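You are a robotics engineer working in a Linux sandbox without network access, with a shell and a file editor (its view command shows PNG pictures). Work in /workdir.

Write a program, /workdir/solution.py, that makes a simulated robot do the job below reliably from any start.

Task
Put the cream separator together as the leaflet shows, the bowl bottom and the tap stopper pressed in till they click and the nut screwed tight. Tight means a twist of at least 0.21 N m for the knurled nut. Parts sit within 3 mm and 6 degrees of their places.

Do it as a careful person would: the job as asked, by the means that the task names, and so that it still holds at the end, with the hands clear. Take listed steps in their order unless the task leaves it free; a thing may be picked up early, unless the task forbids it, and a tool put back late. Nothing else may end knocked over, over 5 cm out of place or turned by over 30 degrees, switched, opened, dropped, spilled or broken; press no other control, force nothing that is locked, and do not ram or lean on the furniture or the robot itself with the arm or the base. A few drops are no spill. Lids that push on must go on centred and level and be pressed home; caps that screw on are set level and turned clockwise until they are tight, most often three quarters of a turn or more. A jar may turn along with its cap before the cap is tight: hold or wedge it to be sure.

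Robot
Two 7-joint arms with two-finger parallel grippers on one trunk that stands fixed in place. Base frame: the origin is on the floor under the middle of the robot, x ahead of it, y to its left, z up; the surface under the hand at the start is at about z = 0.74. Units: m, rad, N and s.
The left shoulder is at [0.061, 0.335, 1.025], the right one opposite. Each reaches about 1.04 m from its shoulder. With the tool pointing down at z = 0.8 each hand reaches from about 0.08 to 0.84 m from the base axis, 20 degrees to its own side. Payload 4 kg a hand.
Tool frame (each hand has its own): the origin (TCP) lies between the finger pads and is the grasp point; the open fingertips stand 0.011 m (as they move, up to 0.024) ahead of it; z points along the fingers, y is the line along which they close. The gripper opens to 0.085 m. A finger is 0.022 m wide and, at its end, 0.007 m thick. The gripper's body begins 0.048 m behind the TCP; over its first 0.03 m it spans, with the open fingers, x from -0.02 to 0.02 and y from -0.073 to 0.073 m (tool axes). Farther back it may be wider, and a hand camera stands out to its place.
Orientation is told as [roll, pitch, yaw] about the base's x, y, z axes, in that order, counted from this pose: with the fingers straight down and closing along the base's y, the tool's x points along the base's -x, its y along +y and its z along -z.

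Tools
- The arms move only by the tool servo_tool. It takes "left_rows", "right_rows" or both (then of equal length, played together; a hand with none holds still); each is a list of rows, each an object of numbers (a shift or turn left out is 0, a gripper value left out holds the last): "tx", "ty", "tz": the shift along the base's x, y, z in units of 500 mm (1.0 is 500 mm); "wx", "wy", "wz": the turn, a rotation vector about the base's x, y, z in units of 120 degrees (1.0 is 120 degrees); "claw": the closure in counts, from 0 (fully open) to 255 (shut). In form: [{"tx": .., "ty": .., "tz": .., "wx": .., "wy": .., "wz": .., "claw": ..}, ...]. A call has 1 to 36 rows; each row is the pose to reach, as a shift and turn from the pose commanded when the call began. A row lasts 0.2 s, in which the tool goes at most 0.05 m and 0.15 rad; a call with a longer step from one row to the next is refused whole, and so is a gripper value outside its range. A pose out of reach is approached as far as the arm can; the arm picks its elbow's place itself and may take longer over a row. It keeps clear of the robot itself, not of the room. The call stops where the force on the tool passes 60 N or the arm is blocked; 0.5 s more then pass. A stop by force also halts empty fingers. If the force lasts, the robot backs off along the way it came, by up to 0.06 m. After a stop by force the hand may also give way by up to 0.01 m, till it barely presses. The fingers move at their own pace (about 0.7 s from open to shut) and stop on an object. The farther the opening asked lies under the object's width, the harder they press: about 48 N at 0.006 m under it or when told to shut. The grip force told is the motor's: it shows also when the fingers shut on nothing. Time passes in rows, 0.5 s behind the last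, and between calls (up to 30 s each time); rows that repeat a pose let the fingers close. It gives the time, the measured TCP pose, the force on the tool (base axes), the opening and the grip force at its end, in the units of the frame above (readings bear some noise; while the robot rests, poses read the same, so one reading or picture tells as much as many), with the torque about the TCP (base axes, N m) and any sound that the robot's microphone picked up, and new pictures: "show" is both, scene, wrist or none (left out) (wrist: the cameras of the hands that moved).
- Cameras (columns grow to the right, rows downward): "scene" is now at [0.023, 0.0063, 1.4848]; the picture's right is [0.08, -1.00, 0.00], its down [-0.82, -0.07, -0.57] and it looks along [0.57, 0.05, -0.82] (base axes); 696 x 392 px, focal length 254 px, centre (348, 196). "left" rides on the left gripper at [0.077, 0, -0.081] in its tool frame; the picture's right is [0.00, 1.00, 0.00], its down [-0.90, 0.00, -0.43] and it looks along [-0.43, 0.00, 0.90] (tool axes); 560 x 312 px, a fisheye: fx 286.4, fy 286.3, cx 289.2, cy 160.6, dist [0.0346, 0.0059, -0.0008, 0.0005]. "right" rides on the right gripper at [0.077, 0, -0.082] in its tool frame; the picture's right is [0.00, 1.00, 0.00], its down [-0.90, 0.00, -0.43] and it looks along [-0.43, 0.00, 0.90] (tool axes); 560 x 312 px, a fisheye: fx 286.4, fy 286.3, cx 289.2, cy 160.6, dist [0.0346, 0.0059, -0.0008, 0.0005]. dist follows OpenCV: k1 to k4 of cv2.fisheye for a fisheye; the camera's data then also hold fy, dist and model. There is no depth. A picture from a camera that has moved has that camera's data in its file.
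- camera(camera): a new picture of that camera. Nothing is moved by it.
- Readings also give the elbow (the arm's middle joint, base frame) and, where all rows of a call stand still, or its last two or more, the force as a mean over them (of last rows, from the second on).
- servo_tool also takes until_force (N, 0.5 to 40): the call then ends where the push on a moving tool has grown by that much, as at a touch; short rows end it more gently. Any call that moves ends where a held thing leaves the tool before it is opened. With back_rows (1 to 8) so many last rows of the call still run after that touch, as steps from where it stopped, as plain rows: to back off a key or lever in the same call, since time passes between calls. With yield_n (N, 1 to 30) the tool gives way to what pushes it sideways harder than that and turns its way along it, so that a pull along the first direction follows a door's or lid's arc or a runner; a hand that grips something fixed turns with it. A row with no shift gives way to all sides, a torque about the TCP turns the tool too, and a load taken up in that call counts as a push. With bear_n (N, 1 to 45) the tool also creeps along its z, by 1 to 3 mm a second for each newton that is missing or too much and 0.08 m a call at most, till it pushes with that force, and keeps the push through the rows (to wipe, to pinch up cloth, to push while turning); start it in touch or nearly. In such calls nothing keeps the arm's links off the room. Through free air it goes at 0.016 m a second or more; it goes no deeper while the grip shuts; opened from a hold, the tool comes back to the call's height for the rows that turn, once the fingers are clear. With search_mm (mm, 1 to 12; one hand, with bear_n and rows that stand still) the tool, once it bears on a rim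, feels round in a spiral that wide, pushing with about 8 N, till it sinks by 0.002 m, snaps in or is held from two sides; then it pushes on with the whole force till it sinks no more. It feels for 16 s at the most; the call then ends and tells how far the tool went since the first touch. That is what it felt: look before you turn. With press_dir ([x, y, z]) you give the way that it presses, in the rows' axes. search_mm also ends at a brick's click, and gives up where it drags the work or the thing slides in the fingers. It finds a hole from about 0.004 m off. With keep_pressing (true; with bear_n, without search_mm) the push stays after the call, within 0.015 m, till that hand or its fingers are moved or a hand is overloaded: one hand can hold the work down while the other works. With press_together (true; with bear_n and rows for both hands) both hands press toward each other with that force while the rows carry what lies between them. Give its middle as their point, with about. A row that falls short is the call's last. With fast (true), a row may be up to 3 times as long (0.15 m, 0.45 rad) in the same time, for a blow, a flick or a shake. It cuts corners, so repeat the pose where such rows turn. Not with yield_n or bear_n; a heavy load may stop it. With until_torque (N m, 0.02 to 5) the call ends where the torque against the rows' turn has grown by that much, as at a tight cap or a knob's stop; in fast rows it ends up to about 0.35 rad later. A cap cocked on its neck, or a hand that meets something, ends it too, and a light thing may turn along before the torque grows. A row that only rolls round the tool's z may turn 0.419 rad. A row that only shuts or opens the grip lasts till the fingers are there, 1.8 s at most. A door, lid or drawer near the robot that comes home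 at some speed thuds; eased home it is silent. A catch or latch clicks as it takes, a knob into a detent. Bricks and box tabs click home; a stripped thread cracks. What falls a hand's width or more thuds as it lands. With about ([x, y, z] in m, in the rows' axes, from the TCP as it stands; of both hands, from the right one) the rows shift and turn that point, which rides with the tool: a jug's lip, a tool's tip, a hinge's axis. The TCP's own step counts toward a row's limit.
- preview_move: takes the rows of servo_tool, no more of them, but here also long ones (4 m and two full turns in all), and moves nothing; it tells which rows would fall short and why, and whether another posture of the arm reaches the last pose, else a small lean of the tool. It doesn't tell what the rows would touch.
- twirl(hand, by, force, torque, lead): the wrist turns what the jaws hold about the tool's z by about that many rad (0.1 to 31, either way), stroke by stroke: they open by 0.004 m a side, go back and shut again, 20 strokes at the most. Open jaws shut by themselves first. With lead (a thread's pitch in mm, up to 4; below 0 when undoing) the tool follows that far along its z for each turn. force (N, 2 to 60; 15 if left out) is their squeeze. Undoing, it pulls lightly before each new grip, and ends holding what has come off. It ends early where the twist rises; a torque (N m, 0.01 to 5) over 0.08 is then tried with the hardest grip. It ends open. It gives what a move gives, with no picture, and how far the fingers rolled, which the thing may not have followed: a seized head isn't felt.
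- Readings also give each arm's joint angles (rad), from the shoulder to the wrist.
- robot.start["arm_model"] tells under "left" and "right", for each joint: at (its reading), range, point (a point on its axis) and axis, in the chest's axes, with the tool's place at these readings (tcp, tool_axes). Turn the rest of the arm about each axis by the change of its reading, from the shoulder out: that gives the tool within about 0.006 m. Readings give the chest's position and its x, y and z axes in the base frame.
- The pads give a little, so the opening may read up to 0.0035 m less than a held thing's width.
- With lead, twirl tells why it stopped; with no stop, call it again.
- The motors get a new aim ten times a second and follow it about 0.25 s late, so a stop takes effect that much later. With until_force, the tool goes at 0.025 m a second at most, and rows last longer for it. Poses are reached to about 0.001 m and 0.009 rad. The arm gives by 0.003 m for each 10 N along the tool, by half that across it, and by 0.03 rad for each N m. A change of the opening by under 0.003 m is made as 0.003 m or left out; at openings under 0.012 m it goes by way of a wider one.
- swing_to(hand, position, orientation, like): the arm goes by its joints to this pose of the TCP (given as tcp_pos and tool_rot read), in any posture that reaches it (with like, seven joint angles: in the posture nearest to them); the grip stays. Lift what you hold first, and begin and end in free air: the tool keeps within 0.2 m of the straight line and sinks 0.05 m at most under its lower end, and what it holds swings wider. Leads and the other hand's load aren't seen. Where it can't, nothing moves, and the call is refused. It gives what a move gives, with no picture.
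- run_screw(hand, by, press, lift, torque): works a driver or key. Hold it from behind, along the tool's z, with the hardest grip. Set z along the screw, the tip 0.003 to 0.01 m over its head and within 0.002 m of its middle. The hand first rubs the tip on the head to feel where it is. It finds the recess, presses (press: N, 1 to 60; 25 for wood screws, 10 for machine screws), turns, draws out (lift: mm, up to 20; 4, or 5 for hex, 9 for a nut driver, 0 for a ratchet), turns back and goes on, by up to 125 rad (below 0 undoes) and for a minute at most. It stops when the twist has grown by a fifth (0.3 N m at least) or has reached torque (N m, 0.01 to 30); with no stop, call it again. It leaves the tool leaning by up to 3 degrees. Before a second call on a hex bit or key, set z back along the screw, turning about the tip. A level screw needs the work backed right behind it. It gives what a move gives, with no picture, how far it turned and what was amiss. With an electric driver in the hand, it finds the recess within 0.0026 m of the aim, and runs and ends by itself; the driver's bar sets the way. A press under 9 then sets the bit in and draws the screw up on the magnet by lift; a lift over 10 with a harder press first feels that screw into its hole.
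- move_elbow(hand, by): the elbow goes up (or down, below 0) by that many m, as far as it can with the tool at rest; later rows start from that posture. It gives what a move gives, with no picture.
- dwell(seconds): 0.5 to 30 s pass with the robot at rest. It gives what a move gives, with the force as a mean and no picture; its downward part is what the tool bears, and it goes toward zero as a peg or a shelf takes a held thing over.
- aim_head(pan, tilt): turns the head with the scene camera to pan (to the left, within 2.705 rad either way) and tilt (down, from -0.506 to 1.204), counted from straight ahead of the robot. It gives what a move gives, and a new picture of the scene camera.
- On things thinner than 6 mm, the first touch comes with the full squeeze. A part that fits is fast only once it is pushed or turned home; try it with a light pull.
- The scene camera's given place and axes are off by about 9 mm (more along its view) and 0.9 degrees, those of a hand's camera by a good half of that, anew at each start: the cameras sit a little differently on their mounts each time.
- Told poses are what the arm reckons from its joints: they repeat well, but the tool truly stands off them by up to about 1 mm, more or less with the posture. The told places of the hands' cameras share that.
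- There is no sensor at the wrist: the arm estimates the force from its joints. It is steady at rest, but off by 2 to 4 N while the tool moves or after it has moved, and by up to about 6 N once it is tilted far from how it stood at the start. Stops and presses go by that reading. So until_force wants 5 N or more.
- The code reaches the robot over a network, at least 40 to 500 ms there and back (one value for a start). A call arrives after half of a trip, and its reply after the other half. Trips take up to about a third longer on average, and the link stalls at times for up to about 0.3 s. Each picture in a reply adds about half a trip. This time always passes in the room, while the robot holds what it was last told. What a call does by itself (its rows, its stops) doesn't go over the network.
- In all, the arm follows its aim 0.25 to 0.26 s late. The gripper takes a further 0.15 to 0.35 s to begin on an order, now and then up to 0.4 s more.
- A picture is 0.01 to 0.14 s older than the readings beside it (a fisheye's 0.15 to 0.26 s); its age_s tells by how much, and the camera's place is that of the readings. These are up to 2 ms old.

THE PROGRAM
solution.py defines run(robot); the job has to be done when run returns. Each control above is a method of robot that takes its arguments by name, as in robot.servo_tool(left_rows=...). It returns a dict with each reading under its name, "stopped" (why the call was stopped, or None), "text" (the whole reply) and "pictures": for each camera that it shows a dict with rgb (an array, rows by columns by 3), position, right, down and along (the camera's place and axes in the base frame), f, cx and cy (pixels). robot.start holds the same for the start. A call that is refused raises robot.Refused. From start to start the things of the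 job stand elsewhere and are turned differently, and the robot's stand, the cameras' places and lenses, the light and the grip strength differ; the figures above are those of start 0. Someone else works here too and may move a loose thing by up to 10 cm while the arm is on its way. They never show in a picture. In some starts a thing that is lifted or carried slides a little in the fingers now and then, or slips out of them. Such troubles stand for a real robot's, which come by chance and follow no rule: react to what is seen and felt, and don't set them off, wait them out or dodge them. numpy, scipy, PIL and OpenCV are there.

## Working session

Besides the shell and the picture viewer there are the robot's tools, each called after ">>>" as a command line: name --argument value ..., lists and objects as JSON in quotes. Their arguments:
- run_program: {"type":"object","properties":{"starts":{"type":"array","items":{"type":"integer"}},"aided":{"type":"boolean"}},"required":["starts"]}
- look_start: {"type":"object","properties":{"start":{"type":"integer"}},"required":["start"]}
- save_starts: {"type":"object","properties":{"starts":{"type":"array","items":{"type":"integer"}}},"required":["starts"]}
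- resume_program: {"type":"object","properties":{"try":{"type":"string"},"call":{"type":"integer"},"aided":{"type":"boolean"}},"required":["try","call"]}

Start 0 reads:
time: 0.0
left_tcp_pos: [0.5381, 0.0754, 1.039]
left_tool_rot: [0.0, 0.002, 0.002]
left_force: [0.0, 0.0, 0.0]
left_ft_torque: [0.0, 0.0, 0.0]
left_finger_gap: 0.0851
left_grasp_force: 0.0
left_joint angles: [0.258, 0.62, -0.464, 1.075, 0.264, 1.503, 2.477]
left_elbow: [0.2959, 0.2738, 1.369]
right_tcp_pos: [0.4049, -0.362, 1.1169]
right_tool_rot: [0.0, 0.0, 0.0]
right_force: [0.0, 0.0, 0.0]
right_ft_torque: [0.0, 0.0, 0.0]
right_finger_gap: 0.0851
right_grasp_force: 0.2
right_joint angles: [1.127, 0.342, 1.686, 1.58, -0.34, 1.6, -2.588]
right_elbow: [0.134, -0.2021, 1.419]
chest position: [0.0001, -0.0001, 1.0247]
chest axes: [[1.0, 0.0, 0.0], [0.0, 1.0, 0.0], [0.0, 0.0, 1.0]]
head pan, tilt: [0.08, 0.962]
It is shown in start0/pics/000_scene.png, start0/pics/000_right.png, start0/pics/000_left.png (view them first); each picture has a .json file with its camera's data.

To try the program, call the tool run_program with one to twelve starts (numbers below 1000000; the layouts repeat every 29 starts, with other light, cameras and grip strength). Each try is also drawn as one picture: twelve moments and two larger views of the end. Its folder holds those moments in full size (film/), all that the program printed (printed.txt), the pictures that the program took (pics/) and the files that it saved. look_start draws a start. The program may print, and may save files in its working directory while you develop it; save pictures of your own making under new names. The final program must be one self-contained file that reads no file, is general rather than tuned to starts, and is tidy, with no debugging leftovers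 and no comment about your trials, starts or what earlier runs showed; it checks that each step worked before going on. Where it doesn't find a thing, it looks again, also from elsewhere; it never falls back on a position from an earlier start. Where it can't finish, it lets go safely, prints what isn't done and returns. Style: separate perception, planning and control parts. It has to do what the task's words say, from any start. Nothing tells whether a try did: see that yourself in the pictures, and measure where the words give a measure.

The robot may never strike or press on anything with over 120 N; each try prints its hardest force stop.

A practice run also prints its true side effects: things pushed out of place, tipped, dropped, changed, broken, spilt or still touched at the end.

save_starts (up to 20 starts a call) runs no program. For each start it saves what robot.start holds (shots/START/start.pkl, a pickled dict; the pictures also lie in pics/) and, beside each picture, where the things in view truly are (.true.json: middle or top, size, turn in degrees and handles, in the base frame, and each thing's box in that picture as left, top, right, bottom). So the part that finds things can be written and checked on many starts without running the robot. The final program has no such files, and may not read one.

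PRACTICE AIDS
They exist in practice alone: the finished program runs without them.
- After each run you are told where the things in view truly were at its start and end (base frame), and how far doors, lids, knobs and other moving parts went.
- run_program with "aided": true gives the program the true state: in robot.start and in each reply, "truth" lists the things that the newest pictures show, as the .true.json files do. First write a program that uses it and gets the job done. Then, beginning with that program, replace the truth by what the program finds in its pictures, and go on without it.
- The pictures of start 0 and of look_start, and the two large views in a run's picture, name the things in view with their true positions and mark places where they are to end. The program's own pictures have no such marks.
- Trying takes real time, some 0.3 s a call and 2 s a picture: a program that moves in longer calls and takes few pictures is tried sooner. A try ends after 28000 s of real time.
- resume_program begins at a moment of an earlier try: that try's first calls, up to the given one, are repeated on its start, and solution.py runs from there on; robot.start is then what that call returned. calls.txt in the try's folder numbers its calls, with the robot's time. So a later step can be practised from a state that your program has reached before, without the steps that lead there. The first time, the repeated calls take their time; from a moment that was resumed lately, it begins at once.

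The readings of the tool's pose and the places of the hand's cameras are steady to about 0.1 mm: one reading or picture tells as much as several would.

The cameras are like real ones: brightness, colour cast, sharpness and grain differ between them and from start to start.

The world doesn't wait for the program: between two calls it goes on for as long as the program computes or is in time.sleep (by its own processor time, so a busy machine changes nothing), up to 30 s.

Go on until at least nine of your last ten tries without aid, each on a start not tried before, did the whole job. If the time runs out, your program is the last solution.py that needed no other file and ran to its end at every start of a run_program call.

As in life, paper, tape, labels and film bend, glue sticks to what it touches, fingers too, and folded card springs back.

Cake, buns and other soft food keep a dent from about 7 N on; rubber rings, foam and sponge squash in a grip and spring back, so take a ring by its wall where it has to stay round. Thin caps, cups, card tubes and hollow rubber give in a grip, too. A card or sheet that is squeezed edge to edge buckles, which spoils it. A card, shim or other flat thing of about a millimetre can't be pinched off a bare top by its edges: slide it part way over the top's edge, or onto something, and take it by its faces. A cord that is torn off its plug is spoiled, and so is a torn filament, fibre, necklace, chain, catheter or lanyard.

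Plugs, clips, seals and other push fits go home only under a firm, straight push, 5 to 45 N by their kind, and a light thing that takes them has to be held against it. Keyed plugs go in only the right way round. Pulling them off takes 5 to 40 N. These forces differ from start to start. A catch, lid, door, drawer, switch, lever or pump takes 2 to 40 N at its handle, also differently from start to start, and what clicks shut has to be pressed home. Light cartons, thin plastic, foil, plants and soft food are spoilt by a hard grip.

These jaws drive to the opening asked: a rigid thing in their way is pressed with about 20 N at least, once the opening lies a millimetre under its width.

```bash
cd /workdir; ls -laR . | head -50; for f in start0/pics/*.json; do echo $f; cat $f; echo; done; nproc; free -g; python3 -c "import cv2, scipy, numpy, PIL; print(cv2.__version__, scipy.__version__, numpy.__version__, PIL.__version__)"; pip list 2>/dev/null
```

```text
.:
total 16
drwxr-xr-x  4 agent agent 4096 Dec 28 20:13 .
drwxr-xr-x 22 root  root  4096 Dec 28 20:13 ..
drwxr-xr-x  2 agent agent 4096 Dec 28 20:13 pics
drwxr-xr-x  3 agent agent 4096 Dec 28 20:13 start0

./pics:
total 8
drwxr-xr-x 2 agent agent 4096 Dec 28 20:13 .
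drwxr-xr-x 4 agent agent 4096 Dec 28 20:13 ..

./start0:
total 12
drwxr-xr-x 3 agent agent 4096 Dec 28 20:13 .
drwxr-xr-x 4 agent agent 4096 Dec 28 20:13 ..
drwxr-xr-x 2 agent agent 4096 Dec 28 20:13 pics

./start0/pics:
total 996
drwxr-xr-x 2 agent agent   4096 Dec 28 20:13 .
drwxr-xr-x 3 agent agent   4096 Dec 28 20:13 ..
-rw-r--r-- 1 agent agent    272 Jan  1  1970 000_left.json
-rw-r--r-- 1 agent agent 269776 Jan  1  1970 000_left.png
-rw-r--r-- 1 agent agent    270 Jan  1  1970 000_right.json
-rw-r--r-- 1 agent agent 287315 Jan  1  1970 000_right.png
-rw-r--r-- 1 agent agent    195 Jan  1  1970 000_scene.json
-rw-r--r-- 1 agent agent 436919 Jan  1  1970 000_scene.png
start0/pics/000_left.json
{"position": [0.4615, 0.0752, 1.1206], "right": [-0.0005, 1.0, -0.0002], "down": [0.9029, 0.0005, 0.4298], "along": [0.4298, 0.0002, -0.9029], "f": 286.4, "cx": 289.2, "cy": 160.6, "fy": 286.3, "dist": [0.0346, 0.0059, -0.0008, 0.0005], "model": "fisheye", "age_s": 0.165}
start0/pics/000_right.json
{"position": [0.3282, -0.3627, 1.1973], "right": [0.0003, 1.0, -0.0006], "down": [0.9025, 0.0, 0.4306], "along": [0.4306, -0.0007, -0.9025], "f": 286.4, "cx": 289.2, "cy": 160.6, "fy": 286.3, "dist": [0.0346, 0.0059, -0.0008, 0.0005], "model": "fisheye", "age_s": 0.204}
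start0/pics/000_scene.json
{"position": [0.023, 0.0063, 1.4848], "right": [0.0797, -0.9968, 0.0], "down": [-0.8177, -0.0653, -0.572], "along": [0.5702, 0.0456, -0.8203], "f": 254.4, "cx": 348.0, "cy": 196.0, "age_s": 0.13}
2
               total        used        free      shared  buff/cache   available
Mem:               3           0           3           0           0           3
Swap:              0           0           0
4.12.0 1.16.1 2.3.5 12.3.0
```

View /workdir/start0/pics/000_scene.png

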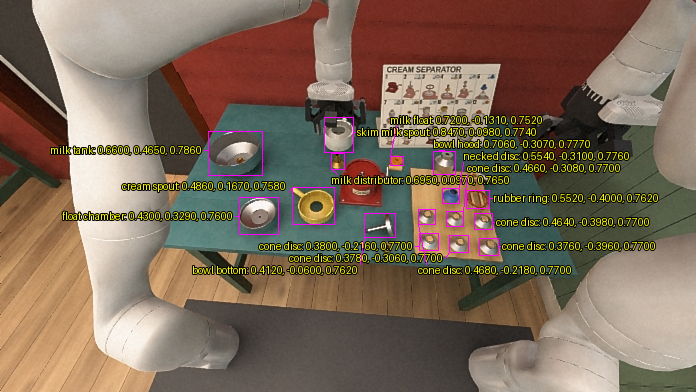

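View /workdir/start0/pics/000_right.png

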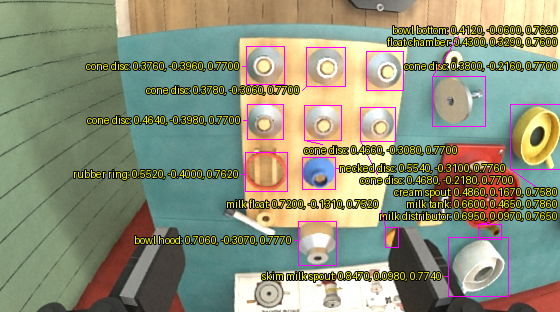

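View /workdir/start0/pics/000_left.png

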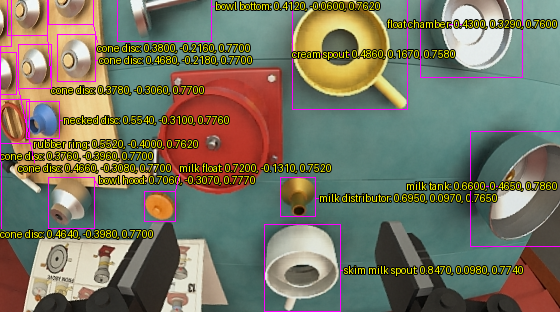

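>>> save_starts --starts '[0,1,2,3,4,5,6,7,8,9,10,11,12,13,14,15,16,17,18,19]'

```text
shots/0: start.pkl, pics/000_scene.true.json, pics/000_right.true.json, pics/000_left.true.json
shots/1: start.pkl, pics/000_scene.true.json, pics/000_right.true.json, pics/000_left.true.json
shots/2: start.pkl, pics/000_scene.true.json, pics/000_right.true.json, pics/000_left.true.json
shots/3: start.pkl, pics/000_scene.true.json, pics/000_right.true.json, pics/000_left.true.json
shots/4: start.pkl, pics/000_scene.true.json, pics/000_right.true.json, pics/000_left.true.json
shots/5: start.pkl, pics/000_scene.true.json, pics/000_right.true.json, pics/000_left.true.json
shots/6: start.pkl, pics/000_scene.true.json, pics/000_right.true.json, pics/000_left.true.json
shots/7: start.pkl, pics/000_scene.true.json, pics/000_right.true.json, pics/000_left.true.json
shots/8: start.pkl, pics/000_scene.true.json, pics/000_right.true.json, pics/000_left.true.json
shots/9: start.pkl, pics/000_scene.true.json, pics/000_right.true.json, pics/000_left.true.json
shots/10: start.pkl, pics/000_scene.true.json, pics/000_right.true.json, pics/000_left.true.json
shots/11: start.pkl, pics/000_scene.true.json, pics/000_right.true.json, pics/000_left.true.json
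shots/12: start.pkl, pics/000_scene.true.json, pics/000_right.true.json, pics/000_left.true.json
shots/13: start.pkl, pics/000_scene.true.json, pics/000_right.true.json, pics/000_left.true.json
shots/14: start.pkl, pics/000_scene.true.json, pics/000_right.true.json, pics/000_left.true.json
shots/15: start.pkl, pics/000_scene.true.json, pics/000_right.true.json, pics/000_left.true.json
shots/16: start.pkl, pics/000_scene.true.json, pics/000_right.true.json, pics/000_left.true.json
shots/17: start.pkl, pics/000_scene.true.json, pics/000_right.true.json, pics/000_left.true.json
shots/18: start.pkl, pics/000_scene.true.json, pics/000_right.true.json, pics/000_left.true.json
shots/19: start.pkl, pics/000_scene.true.json, pics/000_right.true.json, pics/000_left.true.json
```

>>> look_start --start 1

```text
time: 0.0
left_tcp_pos: [0.5418, 0.0435, 1.0917]
left_tool_rot: [0.002, 0.0, 0.0]
left_force: [0.0, 0.0, 0.0]
left_ft_torque: [0.0, 0.0, 0.0]
left_finger_gap: 0.0852
left_grasp_force: 0.0
left_joint angles: [0.389, 0.66, -0.37, 0.812, 0.225, 1.702, 2.485]
left_elbow: [0.299, 0.238, 1.3591]
right_tcp_pos: [0.4474, -0.4394, 1.071]
right_tool_rot: [0.0, 0.0, 0.0]
right_force: [0.0, 0.0, 0.0]
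right_ft_torque: [0.0, 0.0, 0.0]
right_finger_gap: 0.0852
right_grasp_force: 0.1
right_joint angles: [0.428, 0.288, 0.951, 1.546, -0.236, 1.428, -2.606]
right_elbow: [0.177, -0.2849, 1.4269]
chest position: [-0.0, 0.0, 1.0248]
chest axes: [[1.0, 0.0, 0.0], [0.0, 1.0, 0.0], [0.0, 0.0, 1.0]]
head pan, tilt: [-0.122, 0.906]
pictures: runs/002_start1/pics/000_scene.png, runs/002_start1/pics/000_right.png, runs/002_start1/pics/000_left.png
```

```bash
cd /workdir; ls -R shots/0 runs; for f in shots/0/pics/*.true.json; do echo $f; cat $f; echo; done; python3 -c "
import pickle
s=pickle.load(open('shots/0/start.pkl','rb'))
for k,v in s.items():
    if k=='pictures':
        for c,p in v.items(): print(c,{a:(b.shape if a=='rgb' else b) for a,b in p.items()})
    else: print(k,v)
"
```

```text
runs:
002_start1

runs/002_start1:
pics

runs/002_start1/pics:
000_left.json
000_left.png
000_right.json
000_right.png
000_scene.json
000_scene.png

shots/0:
pics
start.pkl

shots/0/pics:
000_left.json
000_left.png
000_left.true.json
000_right.json
000_right.png
000_right.true.json
000_scene.json
000_scene.png
000_scene.true.json
shots/0/pics/000_left.true.json
{"time_s": 0.0, "things": [{"name": "rubber ring", "centre": [0.552, -0.4, 0.762], "size": [0.072, 0.072, 0.005], "yaw": -91.0, "tilt": 0, "foot_top_z": [0.76, 0.765], "box": [-3, 99, 29, 143]}, {"name": "milk distributor", "centre": [0.695, 0.097, 0.765], "size": [0.054, 0.054, 0.05], "yaw": -69.0, "tilt": 0, "foot_top_z": [0.74, 0.79], "box": [280, 177, 315, 216]}, {"name": "cone disc", "centre": [0.38, -0.216, 0.77], "size": [0.056, 0.056, 0.016], "yaw": -91.0, "tilt": 0, "foot_top_z": [0.761, 0.778], "box": [48, -29, 93, 24]}, {"name": "cone disc", "centre": [0.378, -0.306, 0.77], "size": [0.056, 0.056, 0.016], "yaw": -91.0, "tilt":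 0, "foot_top_z": [0.761, 0.778], "box": [7, -16, 47, 35]}, {"name": "cone disc", "centre": [0.376, -0.396, 0.77], "size": [0.056, 0.056, 0.016], "yaw": -91.0, "tilt": 0, "foot_top_z": [0.761, 0.778], "box": [-24, -4, 11, 46]}, {"name": "cone disc", "centre": [0.468, -0.218, 0.77], "size": [0.056, 0.056, 0.016], "yaw": -91.0, "tilt": 0, "foot_top_z": [0.761, 0.778], "box": [57, 34, 95, 81]}, {"name": "cone disc", "centre": [0.466, -0.308, 0.77], "size": [0.056, 0.056, 0.016], "yaw": -91.0, "tilt": 0, "foot_top_z": [0.761, 0.778], "box": [18, 44, 51, 88]}, {"name": "cone disc", "centre": [0.464, -0.398, 0.77], "size": [0.056, 0.056, 0.016], "yaw": -91.0, "tilt": 0, "foot_top_z": [0.761, 0.778], "box": [-14, 52, 16, 94]}, {"name": "necked disc", "centre": [0.554, -0.31, 0.776], "size": [0.056, 0.056, 0.028], "yaw": -91.0, "tilt": 0, "foot_top_z": [0.761, 0.79], "box": [26, 101, 59, 138]}, {"name": "bowl hood", "centre": [0.706, -0.307, 0.777], "size": [0.072, 0.072, 0.062], "yaw": 7.0, "tilt": 11, "foot_top_z": [0.739, 0.815], "box": [48, 177, 94, 228]}, {"name": "skim milk spout", "centre": [0.847, 0.098, 0.774], "size": [0.186, 0.117, 0.068], "yaw": 170.0, "tilt": 0, "foot_top_z": [0.74, 0.808], "box": [264, 224, 340, 311]}, {"name": "cream spout", "centre": [0.486, 0.167, 0.758], "size": [0.132, 0.159, 0.036], "yaw": 177.0, "tilt": 0, "foot_top_z": [0.74, 0.776], "box": [292, -3, 407, 109]}, {"name": "float chamber", "centre": [0.43, 0.329, 0.76], "size": [0.117, 0.117, 0.04], "yaw": 94.0, "tilt": 0, "foot_top_z": [0.74, 0.78], "box": [420, -32, 522, 77]}, {"name": "milk tank", "centre": [0.66, 0.465, 0.786], "size": [0.176, 0.176, 0.092], "yaw": 3.0, "tilt": 0, "foot_top_z": [0.74, 0.832], "box": [470, 131, 570, 246]}, {"name": "milk float", "centre": [0.72, -0.131, 0.752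], "size": [0.05, 0.05, 0.025], "yaw": -86.0, "tilt": 0, "foot_top_z": [0.74, 0.765], "box": [144, 191, 175, 221]}, {"name": "bowl bottom", "centre": [0.412, -0.06, 0.762], "size": [0.074, 0.074, 0.09], "yaw": -150.0, "tilt": 111, "foot_top_z": [0.697, 0.827], "box": [117, -33, 211, 41]}]}
shots/0/pics/000_right.true.json
{"time_s": 0.0, "things": [{"name": "rubber ring", "centre": [0.552, -0.4, 0.762], "size": [0.072, 0.072, 0.005], "yaw": -91.0, "tilt": 0, "foot_top_z": [0.76, 0.765], "box": [245, 152, 287, 191]}, {"name": "milk distributor", "centre": [0.695, 0.097, 0.765], "size": [0.054, 0.054, 0.05], "yaw": -69.0, "tilt": 0, "foot_top_z": [0.74, 0.79], "box": [478, 224, 501, 239]}, {"name": "cone disc", "centre": [0.38, -0.216, 0.77], "size": [0.056, 0.056, 0.016], "yaw": -91.0, "tilt": 0, "foot_top_z": [0.761, 0.778], "box": [366, 51, 403, 90]}, {"name": "cone disc", "centre": [0.378, -0.306, 0.77], "size": [0.056, 0.056, 0.016], "yaw": -91.0, "tilt": 0, "foot_top_z": [0.761, 0.778], "box": [306, 47, 345, 86]}, {"name": "cone disc", "centre": [0.376, -0.396, 0.77], "size": [0.056, 0.056, 0.016], "yaw": -91.0, "tilt": 0, "foot_top_z": [0.761, 0.778], "box": [246, 46, 284, 84]}, {"name": "cone disc", "centre": [0.468, -0.218, 0.77], "size": [0.056, 0.056, 0.016], "yaw": -91.0, "tilt": 0, "foot_top_z": [0.761, 0.778], "box": [360, 107, 395, 141]}, {"name": "cone disc", "centre": [0.466, -0.308, 0.77], "size": [0.056, 0.056, 0.016], "yaw": -91.0, "tilt": 0, "foot_top_z": [0.761, 0.778], "box": [304, 105, 341, 140]}, {"name": "cone disc", "centre": [0.464, -0.398, 0.77], "size": [0.056, 0.056, 0.016], "yaw": -91.0, "tilt": 0, "foot_top_z": [0.761, 0.778], "box": [247, 104, 283, 139]}, {"name": "necked disc", "centre": [0.554, -0.31, 0.776], "size": [0.056, 0.056, 0.028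], "yaw": -91.0, "tilt": 0, "foot_top_z": [0.761, 0.79], "box": [302, 157, 335, 189]}, {"name": "bowl hood", "centre": [0.706, -0.307, 0.777], "size": [0.072, 0.072, 0.062], "yaw": 7.0, "tilt": 11, "foot_top_z": [0.739, 0.815], "box": [298, 221, 336, 265]}, {"name": "skim milk spout", "centre": [0.847, 0.098, 0.774], "size": [0.186, 0.117, 0.068], "yaw": 170.0, "tilt": 0, "foot_top_z": [0.74, 0.808], "box": [448, 237, 508, 296]}, {"name": "cream spout", "centre": [0.486, 0.167, 0.758], "size": [0.132, 0.159, 0.036], "yaw": 177.0, "tilt": 0, "foot_top_z": [0.74, 0.776], "box": [510, 104, 561, 169]}, {"name": "float chamber", "centre": [0.43, 0.329, 0.76], "size": [0.117, 0.117, 0.04], "yaw": 94.0, "tilt": 0, "foot_top_z": [0.74, 0.78], "box": [566, 89, 611, 148]}, {"name": "milk tank", "centre": [0.66, 0.465, 0.786], "size": [0.176, 0.176, 0.092], "yaw": 3.0, "tilt": 0, "foot_top_z": [0.74, 0.832], "box": [564, 177, 624, 249]}, {"name": "milk float", "centre": [0.72, -0.131, 0.752], "size": [0.05, 0.05, 0.025], "yaw": -86.0, "tilt": 0, "foot_top_z": [0.74, 0.765], "box": [385, 227, 398, 247]}, {"name": "bowl bottom", "centre": [0.412, -0.06, 0.762], "size": [0.074, 0.074, 0.09], "yaw": -150.0, "tilt": 111, "foot_top_z": [0.697, 0.827], "box": [432, 76, 485, 126]}]}
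shots/0/pics/000_scene.true.json
{"time_s": 0.0, "things": [{"name": "rubber ring", "centre": [0.552, -0.4, 0.762], "size": [0.072, 0.072, 0.005], "yaw": -91.0, "tilt": 0, "foot_top_z": [0.76, 0.765], "box": [466, 190, 489, 208]}, {"name": "milk distributor", "centre": [0.695, 0.097, 0.765], "size": [0.054, 0.054, 0.05], "yaw": -69.0, "tilt": 0, "foot_top_z": [0.74, 0.79], "box": [331, 153, 344, 169]}, {"name": "cone disc", "centre": [0.38, -0.216, 0.77], "size": [0.056, 0.056, 0.016], "yaw": -91.0, "tilt": 0, "foot_top_z": [0.761, 0.778], "box": [419, 233, 438, 250]}, {"name": "cone disc", "centre": [0.378, -0.306, 0.77], "size": [0.056, 0.056, 0.016], "yaw": -91.0, "tilt": 0, "foot_top_z": [0.761, 0.778], "box": [449, 235, 468, 252]}, {"name": "cone disc", "centre": [0.376, -0.396, 0.77], "size": [0.056, 0.056, 0.016], "yaw": -91.0, "tilt": 0, "foot_top_z": [0.761, 0.778], "box": [479, 238, 498, 255]}, {"name": "cone disc", "centre": [0.468, -0.218, 0.77], "size": [0.056, 0.056, 0.016], "yaw": -91.0, "tilt": 0, "foot_top_z": [0.761, 0.778], "box": [418, 209, 435, 224]}, {"name": "cone disc", "centre": [0.466, -0.308, 0.77], "size": [0.056, 0.056, 0.016], "yaw": -91.0, "tilt": 0, "foot_top_z": [0.761, 0.778], "box": [446, 211, 463, 226]}, {"name": "cone disc", "centre": [0.464, -0.398, 0.77], "size": [0.056, 0.056, 0.016], "yaw": -91.0, "tilt": 0, "foot_top_z": [0.761, 0.778], "box": [474, 213, 492, 229]}, {"name": "necked disc", "centre": [0.554, -0.31, 0.776], "size": [0.056, 0.056, 0.028], "yaw": -91.0, "tilt": 0, "foot_top_z": [0.761, 0.79], "box": [442, 188, 459, 203]}, {"name": "bowl hood", "centre": [0.706, -0.307, 0.777], "size": [0.072, 0.072, 0.062], "yaw": 7.0, "tilt": 11, "foot_top_z": [0.739, 0.815], "box": [433, 151, 455, 174]}, {"name": "skim milk spout",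 "centre": [0.847, 0.098, 0.774], "size": [0.186, 0.117, 0.068], "yaw": 170.0, "tilt": 0, "foot_top_z": [0.74, 0.808], "box": [324, 117, 353, 152]}, {"name": "cream spout", "centre": [0.486, 0.167, 0.758], "size": [0.132, 0.159, 0.036], "yaw": 177.0, "tilt": 0, "foot_top_z": [0.74, 0.776], "box": [292, 187, 334, 224]}, {"name": "float chamber", "centre": [0.43, 0.329, 0.76], "size": [0.117, 0.117, 0.04], "yaw": 94.0, "tilt": 0, "foot_top_z": [0.74, 0.78], "box": [239, 197, 278, 234]}, {"name": "milk tank", "centre": [0.66, 0.465, 0.786], "size": [0.176, 0.176, 0.092], "yaw": 3.0, "tilt": 0, "foot_top_z": [0.74, 0.832], "box": [208, 131, 262, 175]}, {"name": "milk float", "centre": [0.72, -0.131, 0.752], "size": [0.05, 0.05, 0.025], "yaw": -86.0, "tilt": 0, "foot_top_z": [0.74, 0.765], "box": [390, 156, 403, 165]}, {"name": "bowl bottom", "centre": [0.412, -0.06, 0.762], "size": [0.074, 0.074, 0.09], "yaw": -150.0, "tilt": 111, "foot_top_z": [0.697, 0.827], "box": [364, 213, 395, 237]}]}
stopped None
text time: 0.0
left_tcp_pos: [0.5381, 0.0754, 1.039]
left_tool_rot: [0.0, 0.002, 0.002]
left_force: [0.0, 0.0, 0.0]
left_ft_torque: [0.0, 0.0, 0.0]
left_finger_gap: 0.0851
left_grasp_force: 0.0
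left_joint angles: [0.258, 0.62, -0.464, 1.075, 0.264, 1.503, 2.477]
left_elbow: [0.2959, 0.2738, 1.369]
right_tcp_pos: [0.4049, -0.362, 1.1169]
right_tool_rot: [0.0, 0.0, 0.0]
right_force: [0.0, 0.0, 0.0]
right_ft_torque: [0.0, 0.0, 0.0]
right_finger_gap: 0.0851
right_grasp_force: 0.2
right_joint angles: [1.127, 0.342, 1.686, 1.58, -0.34, 1.6, -2.588]
right_elbow: [0.134, -0.2021, 1.419]
chest position: [0.0001, -0.0001, 1.0247]
chest axes: [[1.0, 0.0, 0.0], [0.0, 1.0, 0.0], [0.0, 0.0, 1.0]]
head pan, tilt: [0.08, 0.962]
time 0.0
left_tcp_pos [0.5381, 0.0754, 1.039]
left_tool_rot [0.0, 0.002, 0.002]
left_force [0.0, 0.0, 0.0]
left_ft_torque [0.0, 0.0, 0.0]
left_finger_gap 0.0851
left_grasp_force 0.0
left_joint angles [0.258, 0.62, -0.464, 1.075, 0.264, 1.503, 2.477]
left_elbow [0.2959, 0.2738, 1.369]
right_tcp_pos [0.4049, -0.362, 1.1169]
right_tool_rot [0.0, 0.0, 0.0]
right_force [0.0, 0.0, 0.0]
right_ft_torque [0.0, 0.0, 0.0]
right_finger_gap 0.0851
right_grasp_force 0.2
right_joint angles [1.127, 0.342, 1.686, 1.58, -0.34, 1.6, -2.588]
right_elbow [0.134, -0.2021, 1.419]
chest position [0.0001, -0.0001, 1.0247]
chest axes [[1.0, 0.0, 0.0], [0.0, 1.0, 0.0], [0.0, 0.0, 1.0]]
head pan, tilt [0.08, 0.962]
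scene {'position': array([0.023 , 0.0063, 1.4848]), 'right': array([ 0.0797, -0.9968,  0.    ]), 'down': array([-0.8177, -0.0653, -0.572 ]), 'along': array([ 0.5702,  0.0456, -0.8203]), 'f': 254.4, 'cx': 348.0, 'cy': 196.0, 'age_s': 0.13, 'rgb': (392, 696, 3)}
right {'position': array([ 0.3282, -0.3627,  1.1973]), 'right': array([ 3.e-04,  1.e+00, -6.e-04]), 'down': array([0.9025, 0.    , 0.4306]), 'along': array([ 4.306e-01, -7.000e-04, -9.025e-01]), 'f': 286.4, 'cx': 289.2, 'cy': 160.6, 'fy': 286.3, 'dist': array([ 0.0346,  0.0059, -0.0008,  0.0005]), 'model': 'fisheye', 'age_s': 0.204, 'rgb': (312, 560, 3)}
left {'position': array([0.4615, 0.0752, 1.1206]), 'right': array([-5.e-04,  1.e+00, -2.e-04]), 'down': array([9.029e-01, 5.000e-04, 4.298e-01]), 'along': array([ 4.298e-01,  2.000e-04, -9.029e-01]), 'f': 286.4, 'cx': 289.2, 'cy': 160.6, 'fy': 286.3, 'dist': array([ 0.0346,  0.0059, -0.0008,  0.0005]), 'model': 'fisheye', 'age_s': 0.165, 'rgb': (312, 560, 3)}
arm_model {'left': {'at': [0.25901, 0.62012, -0.46391, 1.07477, 0.26302, 1.50238, 2.4761], 'range': [[-3.05433, 3.05433], [-2.19911, 2.19911], [-3.05433, 3.05433], [0.03491, 2.53073], [-3.05433, 3.05433], [-2.04204, 2.04204], [-3.05433, 3.05433]], 'point': [[0.06, 0.33, -0.1284], [0.0614, 0.3352, 0.0], [0.1812, 0.31, 0.1712], [0.2957, 0.2738, 0.3441], [0.4556, 0.1407, 0.3312], [0.5387, 0.0754, 0.3238], [0.5384, 0.0753, 0.1564]], 'axis': [[0.0, 0.0, -1.0], [0.2561, 0.9666, 0.0], [0.5617, -0.1488, 0.8138], [0.5811, 0.7712, -0.26], [0.7853, -0.6152, -0.0697], [0.6166, 0.7872, -0.0007], [-0.0015, 0.0002, -1.0]], 'slides': [False, False, False, False, False, False, False], 'tcp': [0.5381, 0.0753, 0.0143], 'tool_axes': [[-1.0, -0.001, 0.0015], [-0.001, 1.0, 0.0002], [-0.0015, 0.0002, -1.0]]}, 'right': {'at': [1.12836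, 0.34261, 1.68599, 1.5797, -0.34016, 1.60117, -2.58763], 'range': [[-3.05433, 3.05433], [-2.19911, 2.19911], [-3.05433, 3.05433], [0.03491, 2.53073], [-3.05433, 3.05433], [-2.04204, 2.04204], [-3.05433, 3.05433]], 'point': [[0.06, -0.33, -0.1284], [0.0649, -0.3323, 0.0], [0.1009, -0.2712, 0.1982], [0.1344, -0.2022, 0.3942], [0.3148, -0.3067, 0.3983], [0.4049, -0.3623, 0.4015], [0.4049, -0.3622, 0.2341]], 'axis': [[0.0, 0.0, 1.0], [-0.9037, 0.4282, 0.0], [-0.1439, -0.3036, -0.9419], [0.5045, 0.7963, -0.3337], [-0.85, 0.5259, -0.0302], [0.5262, 0.8504, -0.0002], [0.0003, 0.0001, 1.0]], 'slides': [False, False, False, False, False, False, False], 'tcp': [0.4049, -0.3622, 0.092], 'tool_axes': [[-1.0, 0.0001, 0.0003], [0.0001, 1.0, -0.0001], [-0.0003, -0.0001, -1.0]]}}
```

View /workdir/runs/002_start1/pics/000_scene.png

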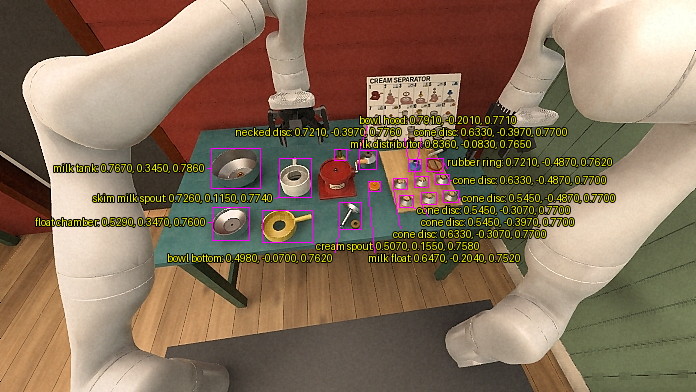

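```bash
cd /workdir; mkdir -p my; cat > my/mont.py <<'E'
import sys,cv2,numpy as np
def mont(files,out,cols=2,scale=1.0,crop=None):
    ims=[]
    for f in files:
        im=cv2.imread(f) if isinstance(f,str) else f
        if crop: im=im[crop[1]:crop[3],crop[0]:crop[2]]
        im=cv2.resize(im,None,fx=scale,fy=scale,interpolation=cv2.INTER_CUBIC)
        if isinstance(f,str): cv2.putText(im,f[-32:],(3,12),0,0.4,(0,255,255),1)
        ims.append(im)
    h=max(i.shape[0] for i in ims);w=max(i.shape[1] for i in ims)
    rows=(len(ims)+cols-1)//cols
    M=np.zeros((rows*h,cols*w,3),np.uint8)
    for k,i in enumerate(ims): M[k//cols*h:k//cols*h+i.shape[0],k%cols*w:k%cols*w+i.shape[1]]=i
    cv2.imwrite(out,M)
if __name__=='__main__':
    mont(sys.argv[4:],sys.argv[1],int(sys.argv[2]),float(sys.argv[3]))
E
python3 -c "
import sys;sys.path.insert(0,'my')
from mont import *
mont(['shots/0/pics/000_scene.png'],'my/a.png',1,4,(190,50,530,280))
mont(['shots/0/pics/000_left.png','shots/0/pics/000_right.png'],'my/b.png',1,2.2)
mont(['shots/%d/pics/000_scene.png'%i for i in range(20)],'my/c.png',4,1,(110,20,590,310))
"
```

```text
(no output)
```

View /workdir/my/a.png

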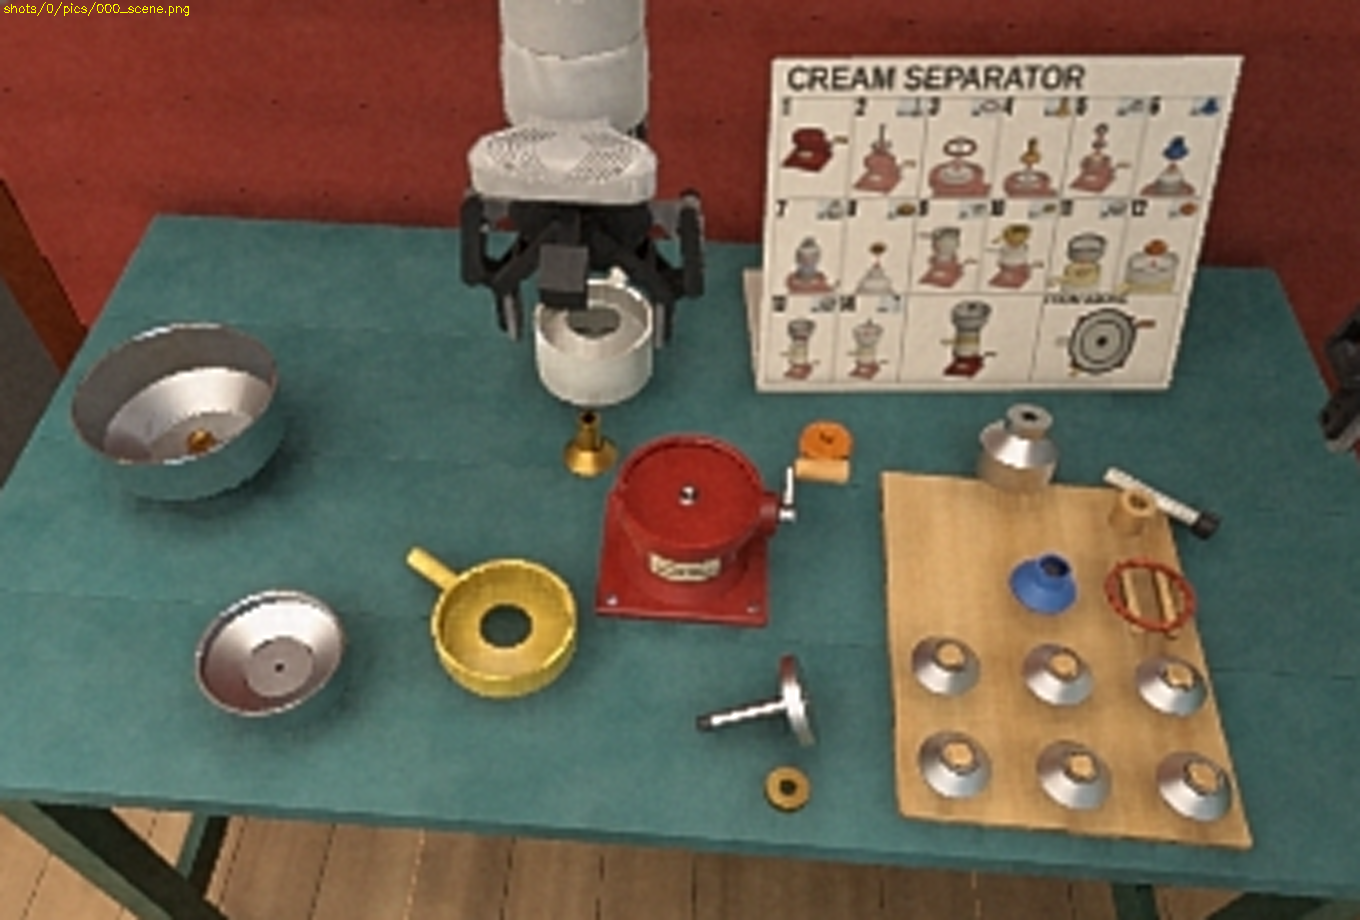

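View /workdir/my/b.png

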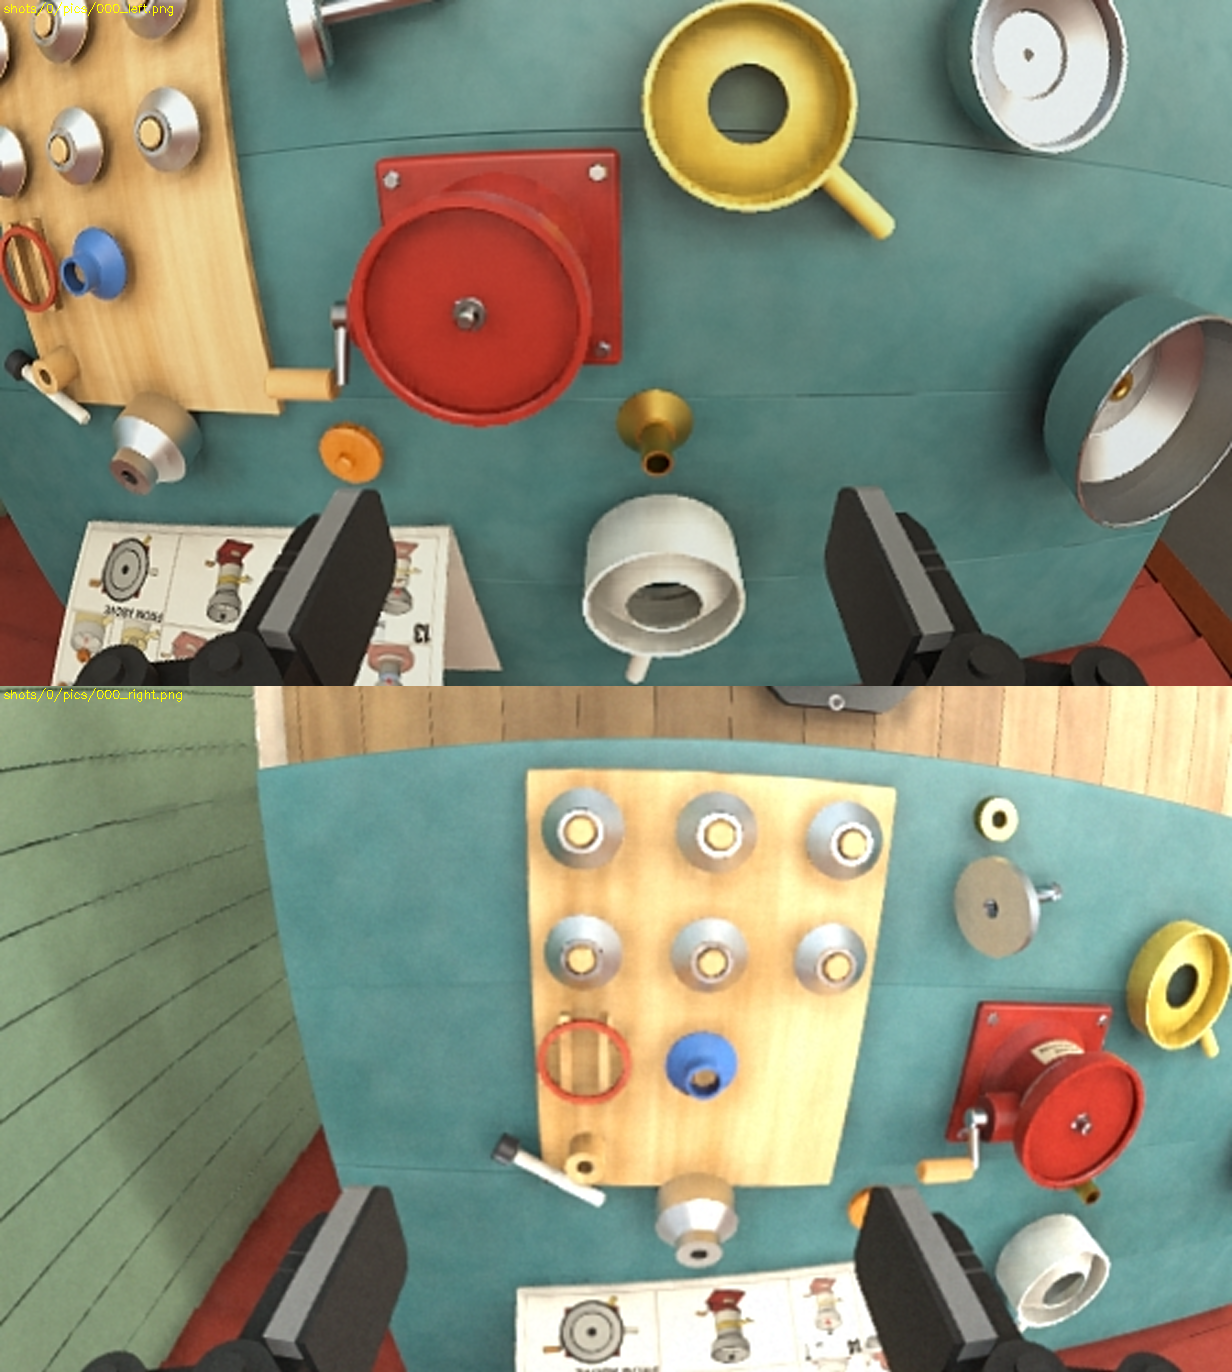

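View /workdir/my/c.png

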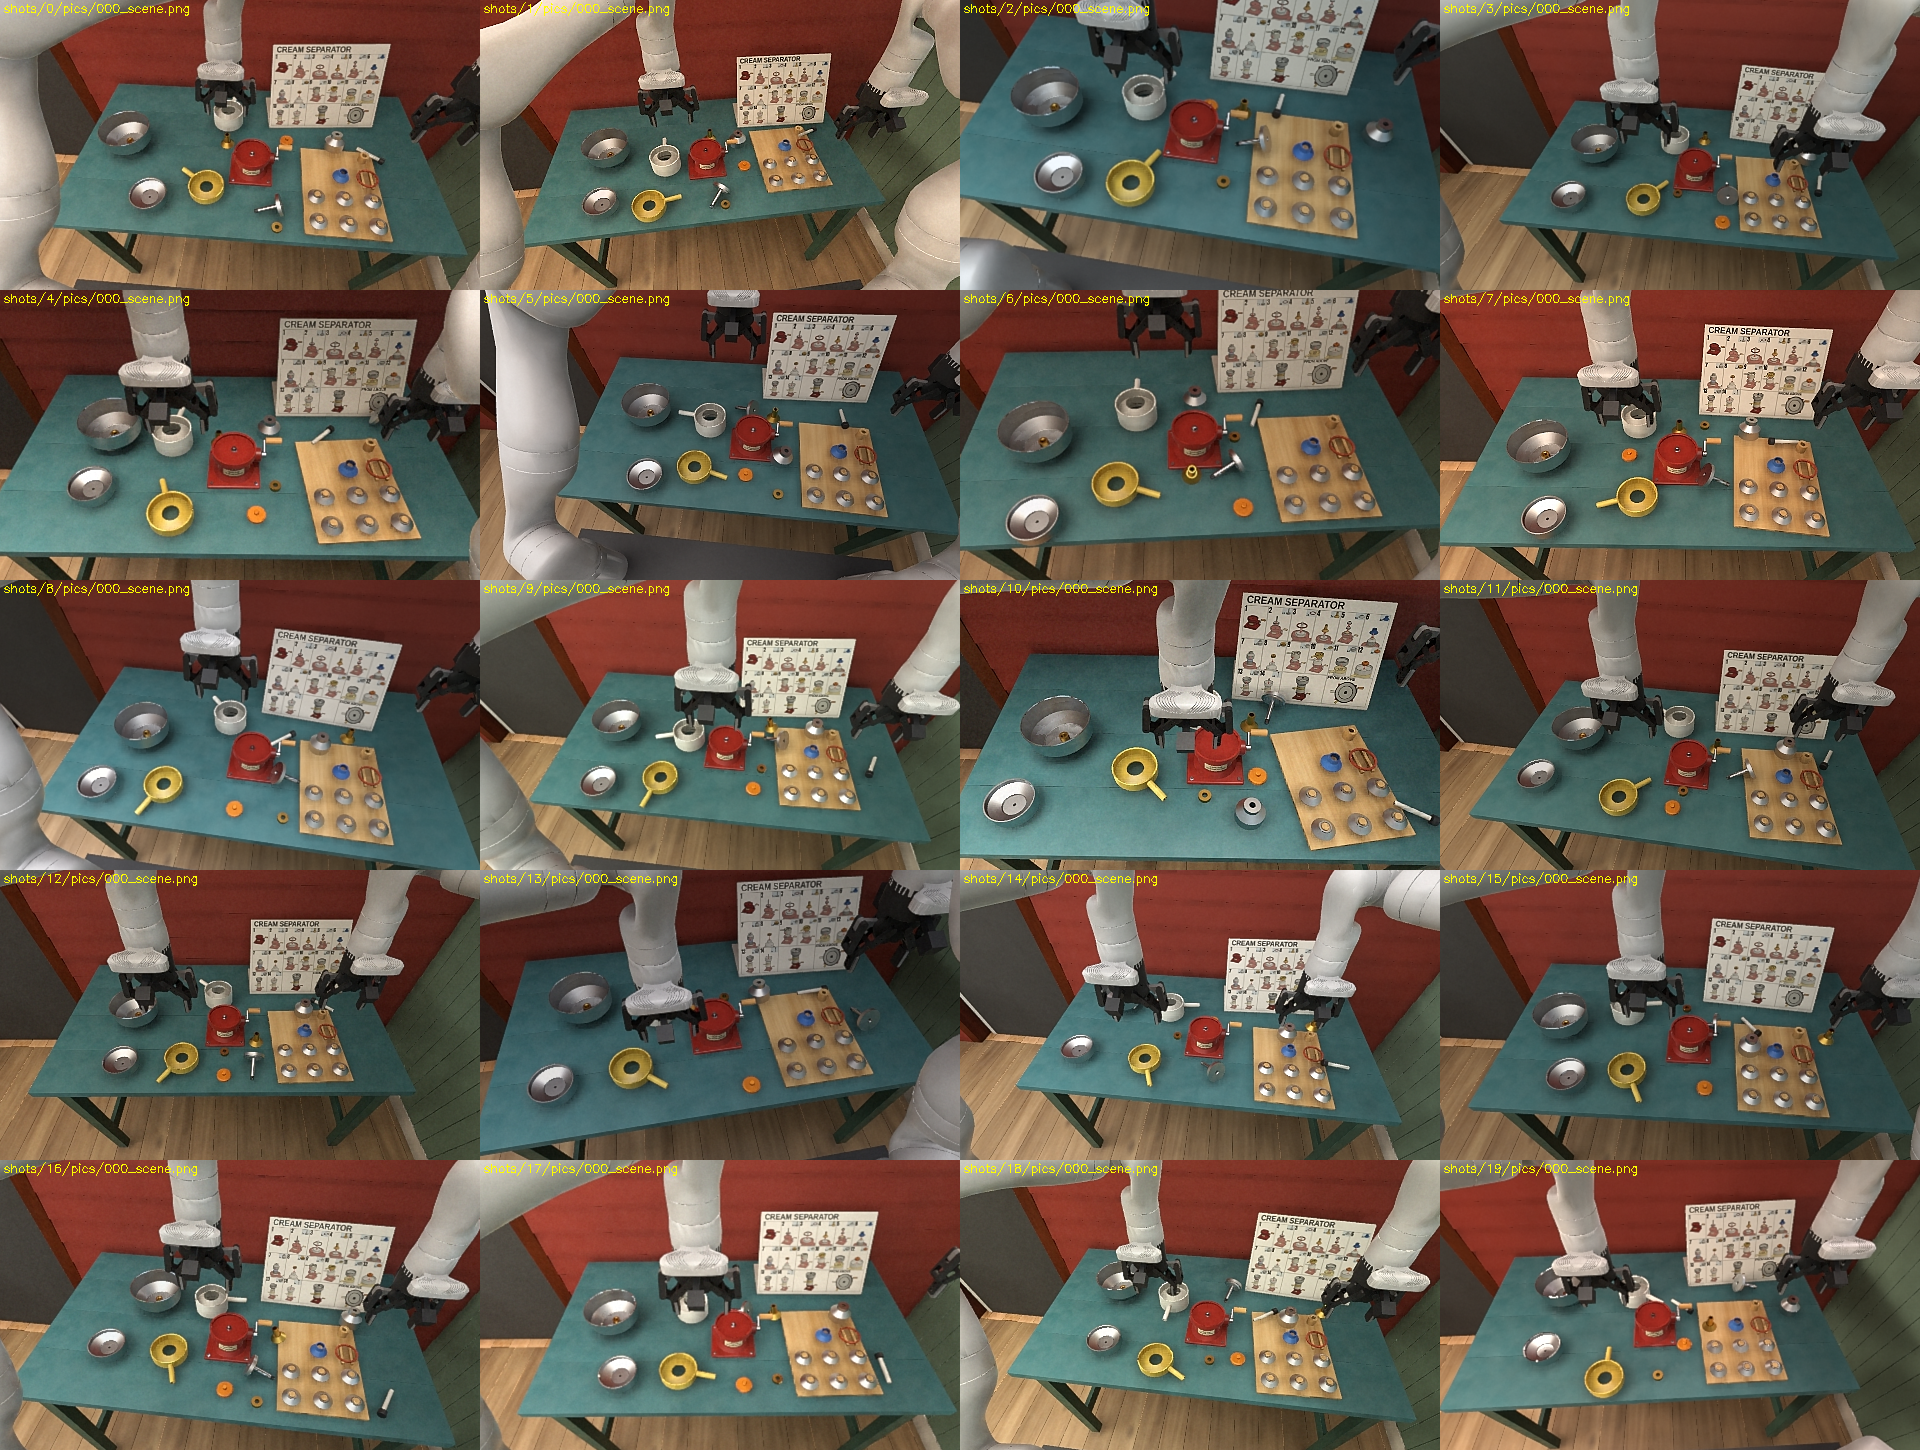

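>>> save_starts --starts '[20,21,22,23,24,25,26,27,28]'

```text
shots/20: start.pkl, pics/000_scene.true.json, pics/000_right.true.json, pics/000_left.true.json
shots/21: start.pkl, pics/000_scene.true.json, pics/000_right.true.json, pics/000_left.true.json
shots/22: start.pkl, pics/000_scene.true.json, pics/000_right.true.json, pics/000_left.true.json
shots/23: start.pkl, pics/000_scene.true.json, pics/000_right.true.json, pics/000_left.true.json
shots/24: start.pkl, pics/000_scene.true.json, pics/000_right.true.json, pics/000_left.true.json
shots/25: start.pkl, pics/000_scene.true.json, pics/000_right.true.json, pics/000_left.true.json
shots/26: start.pkl, pics/000_scene.true.json, pics/000_right.true.json, pics/000_left.true.json
shots/27: start.pkl, pics/000_scene.true.json, pics/000_right.true.json, pics/000_left.true.json
shots/28: start.pkl, pics/000_scene.true.json, pics/000_right.true.json, pics/000_left.true.json
```

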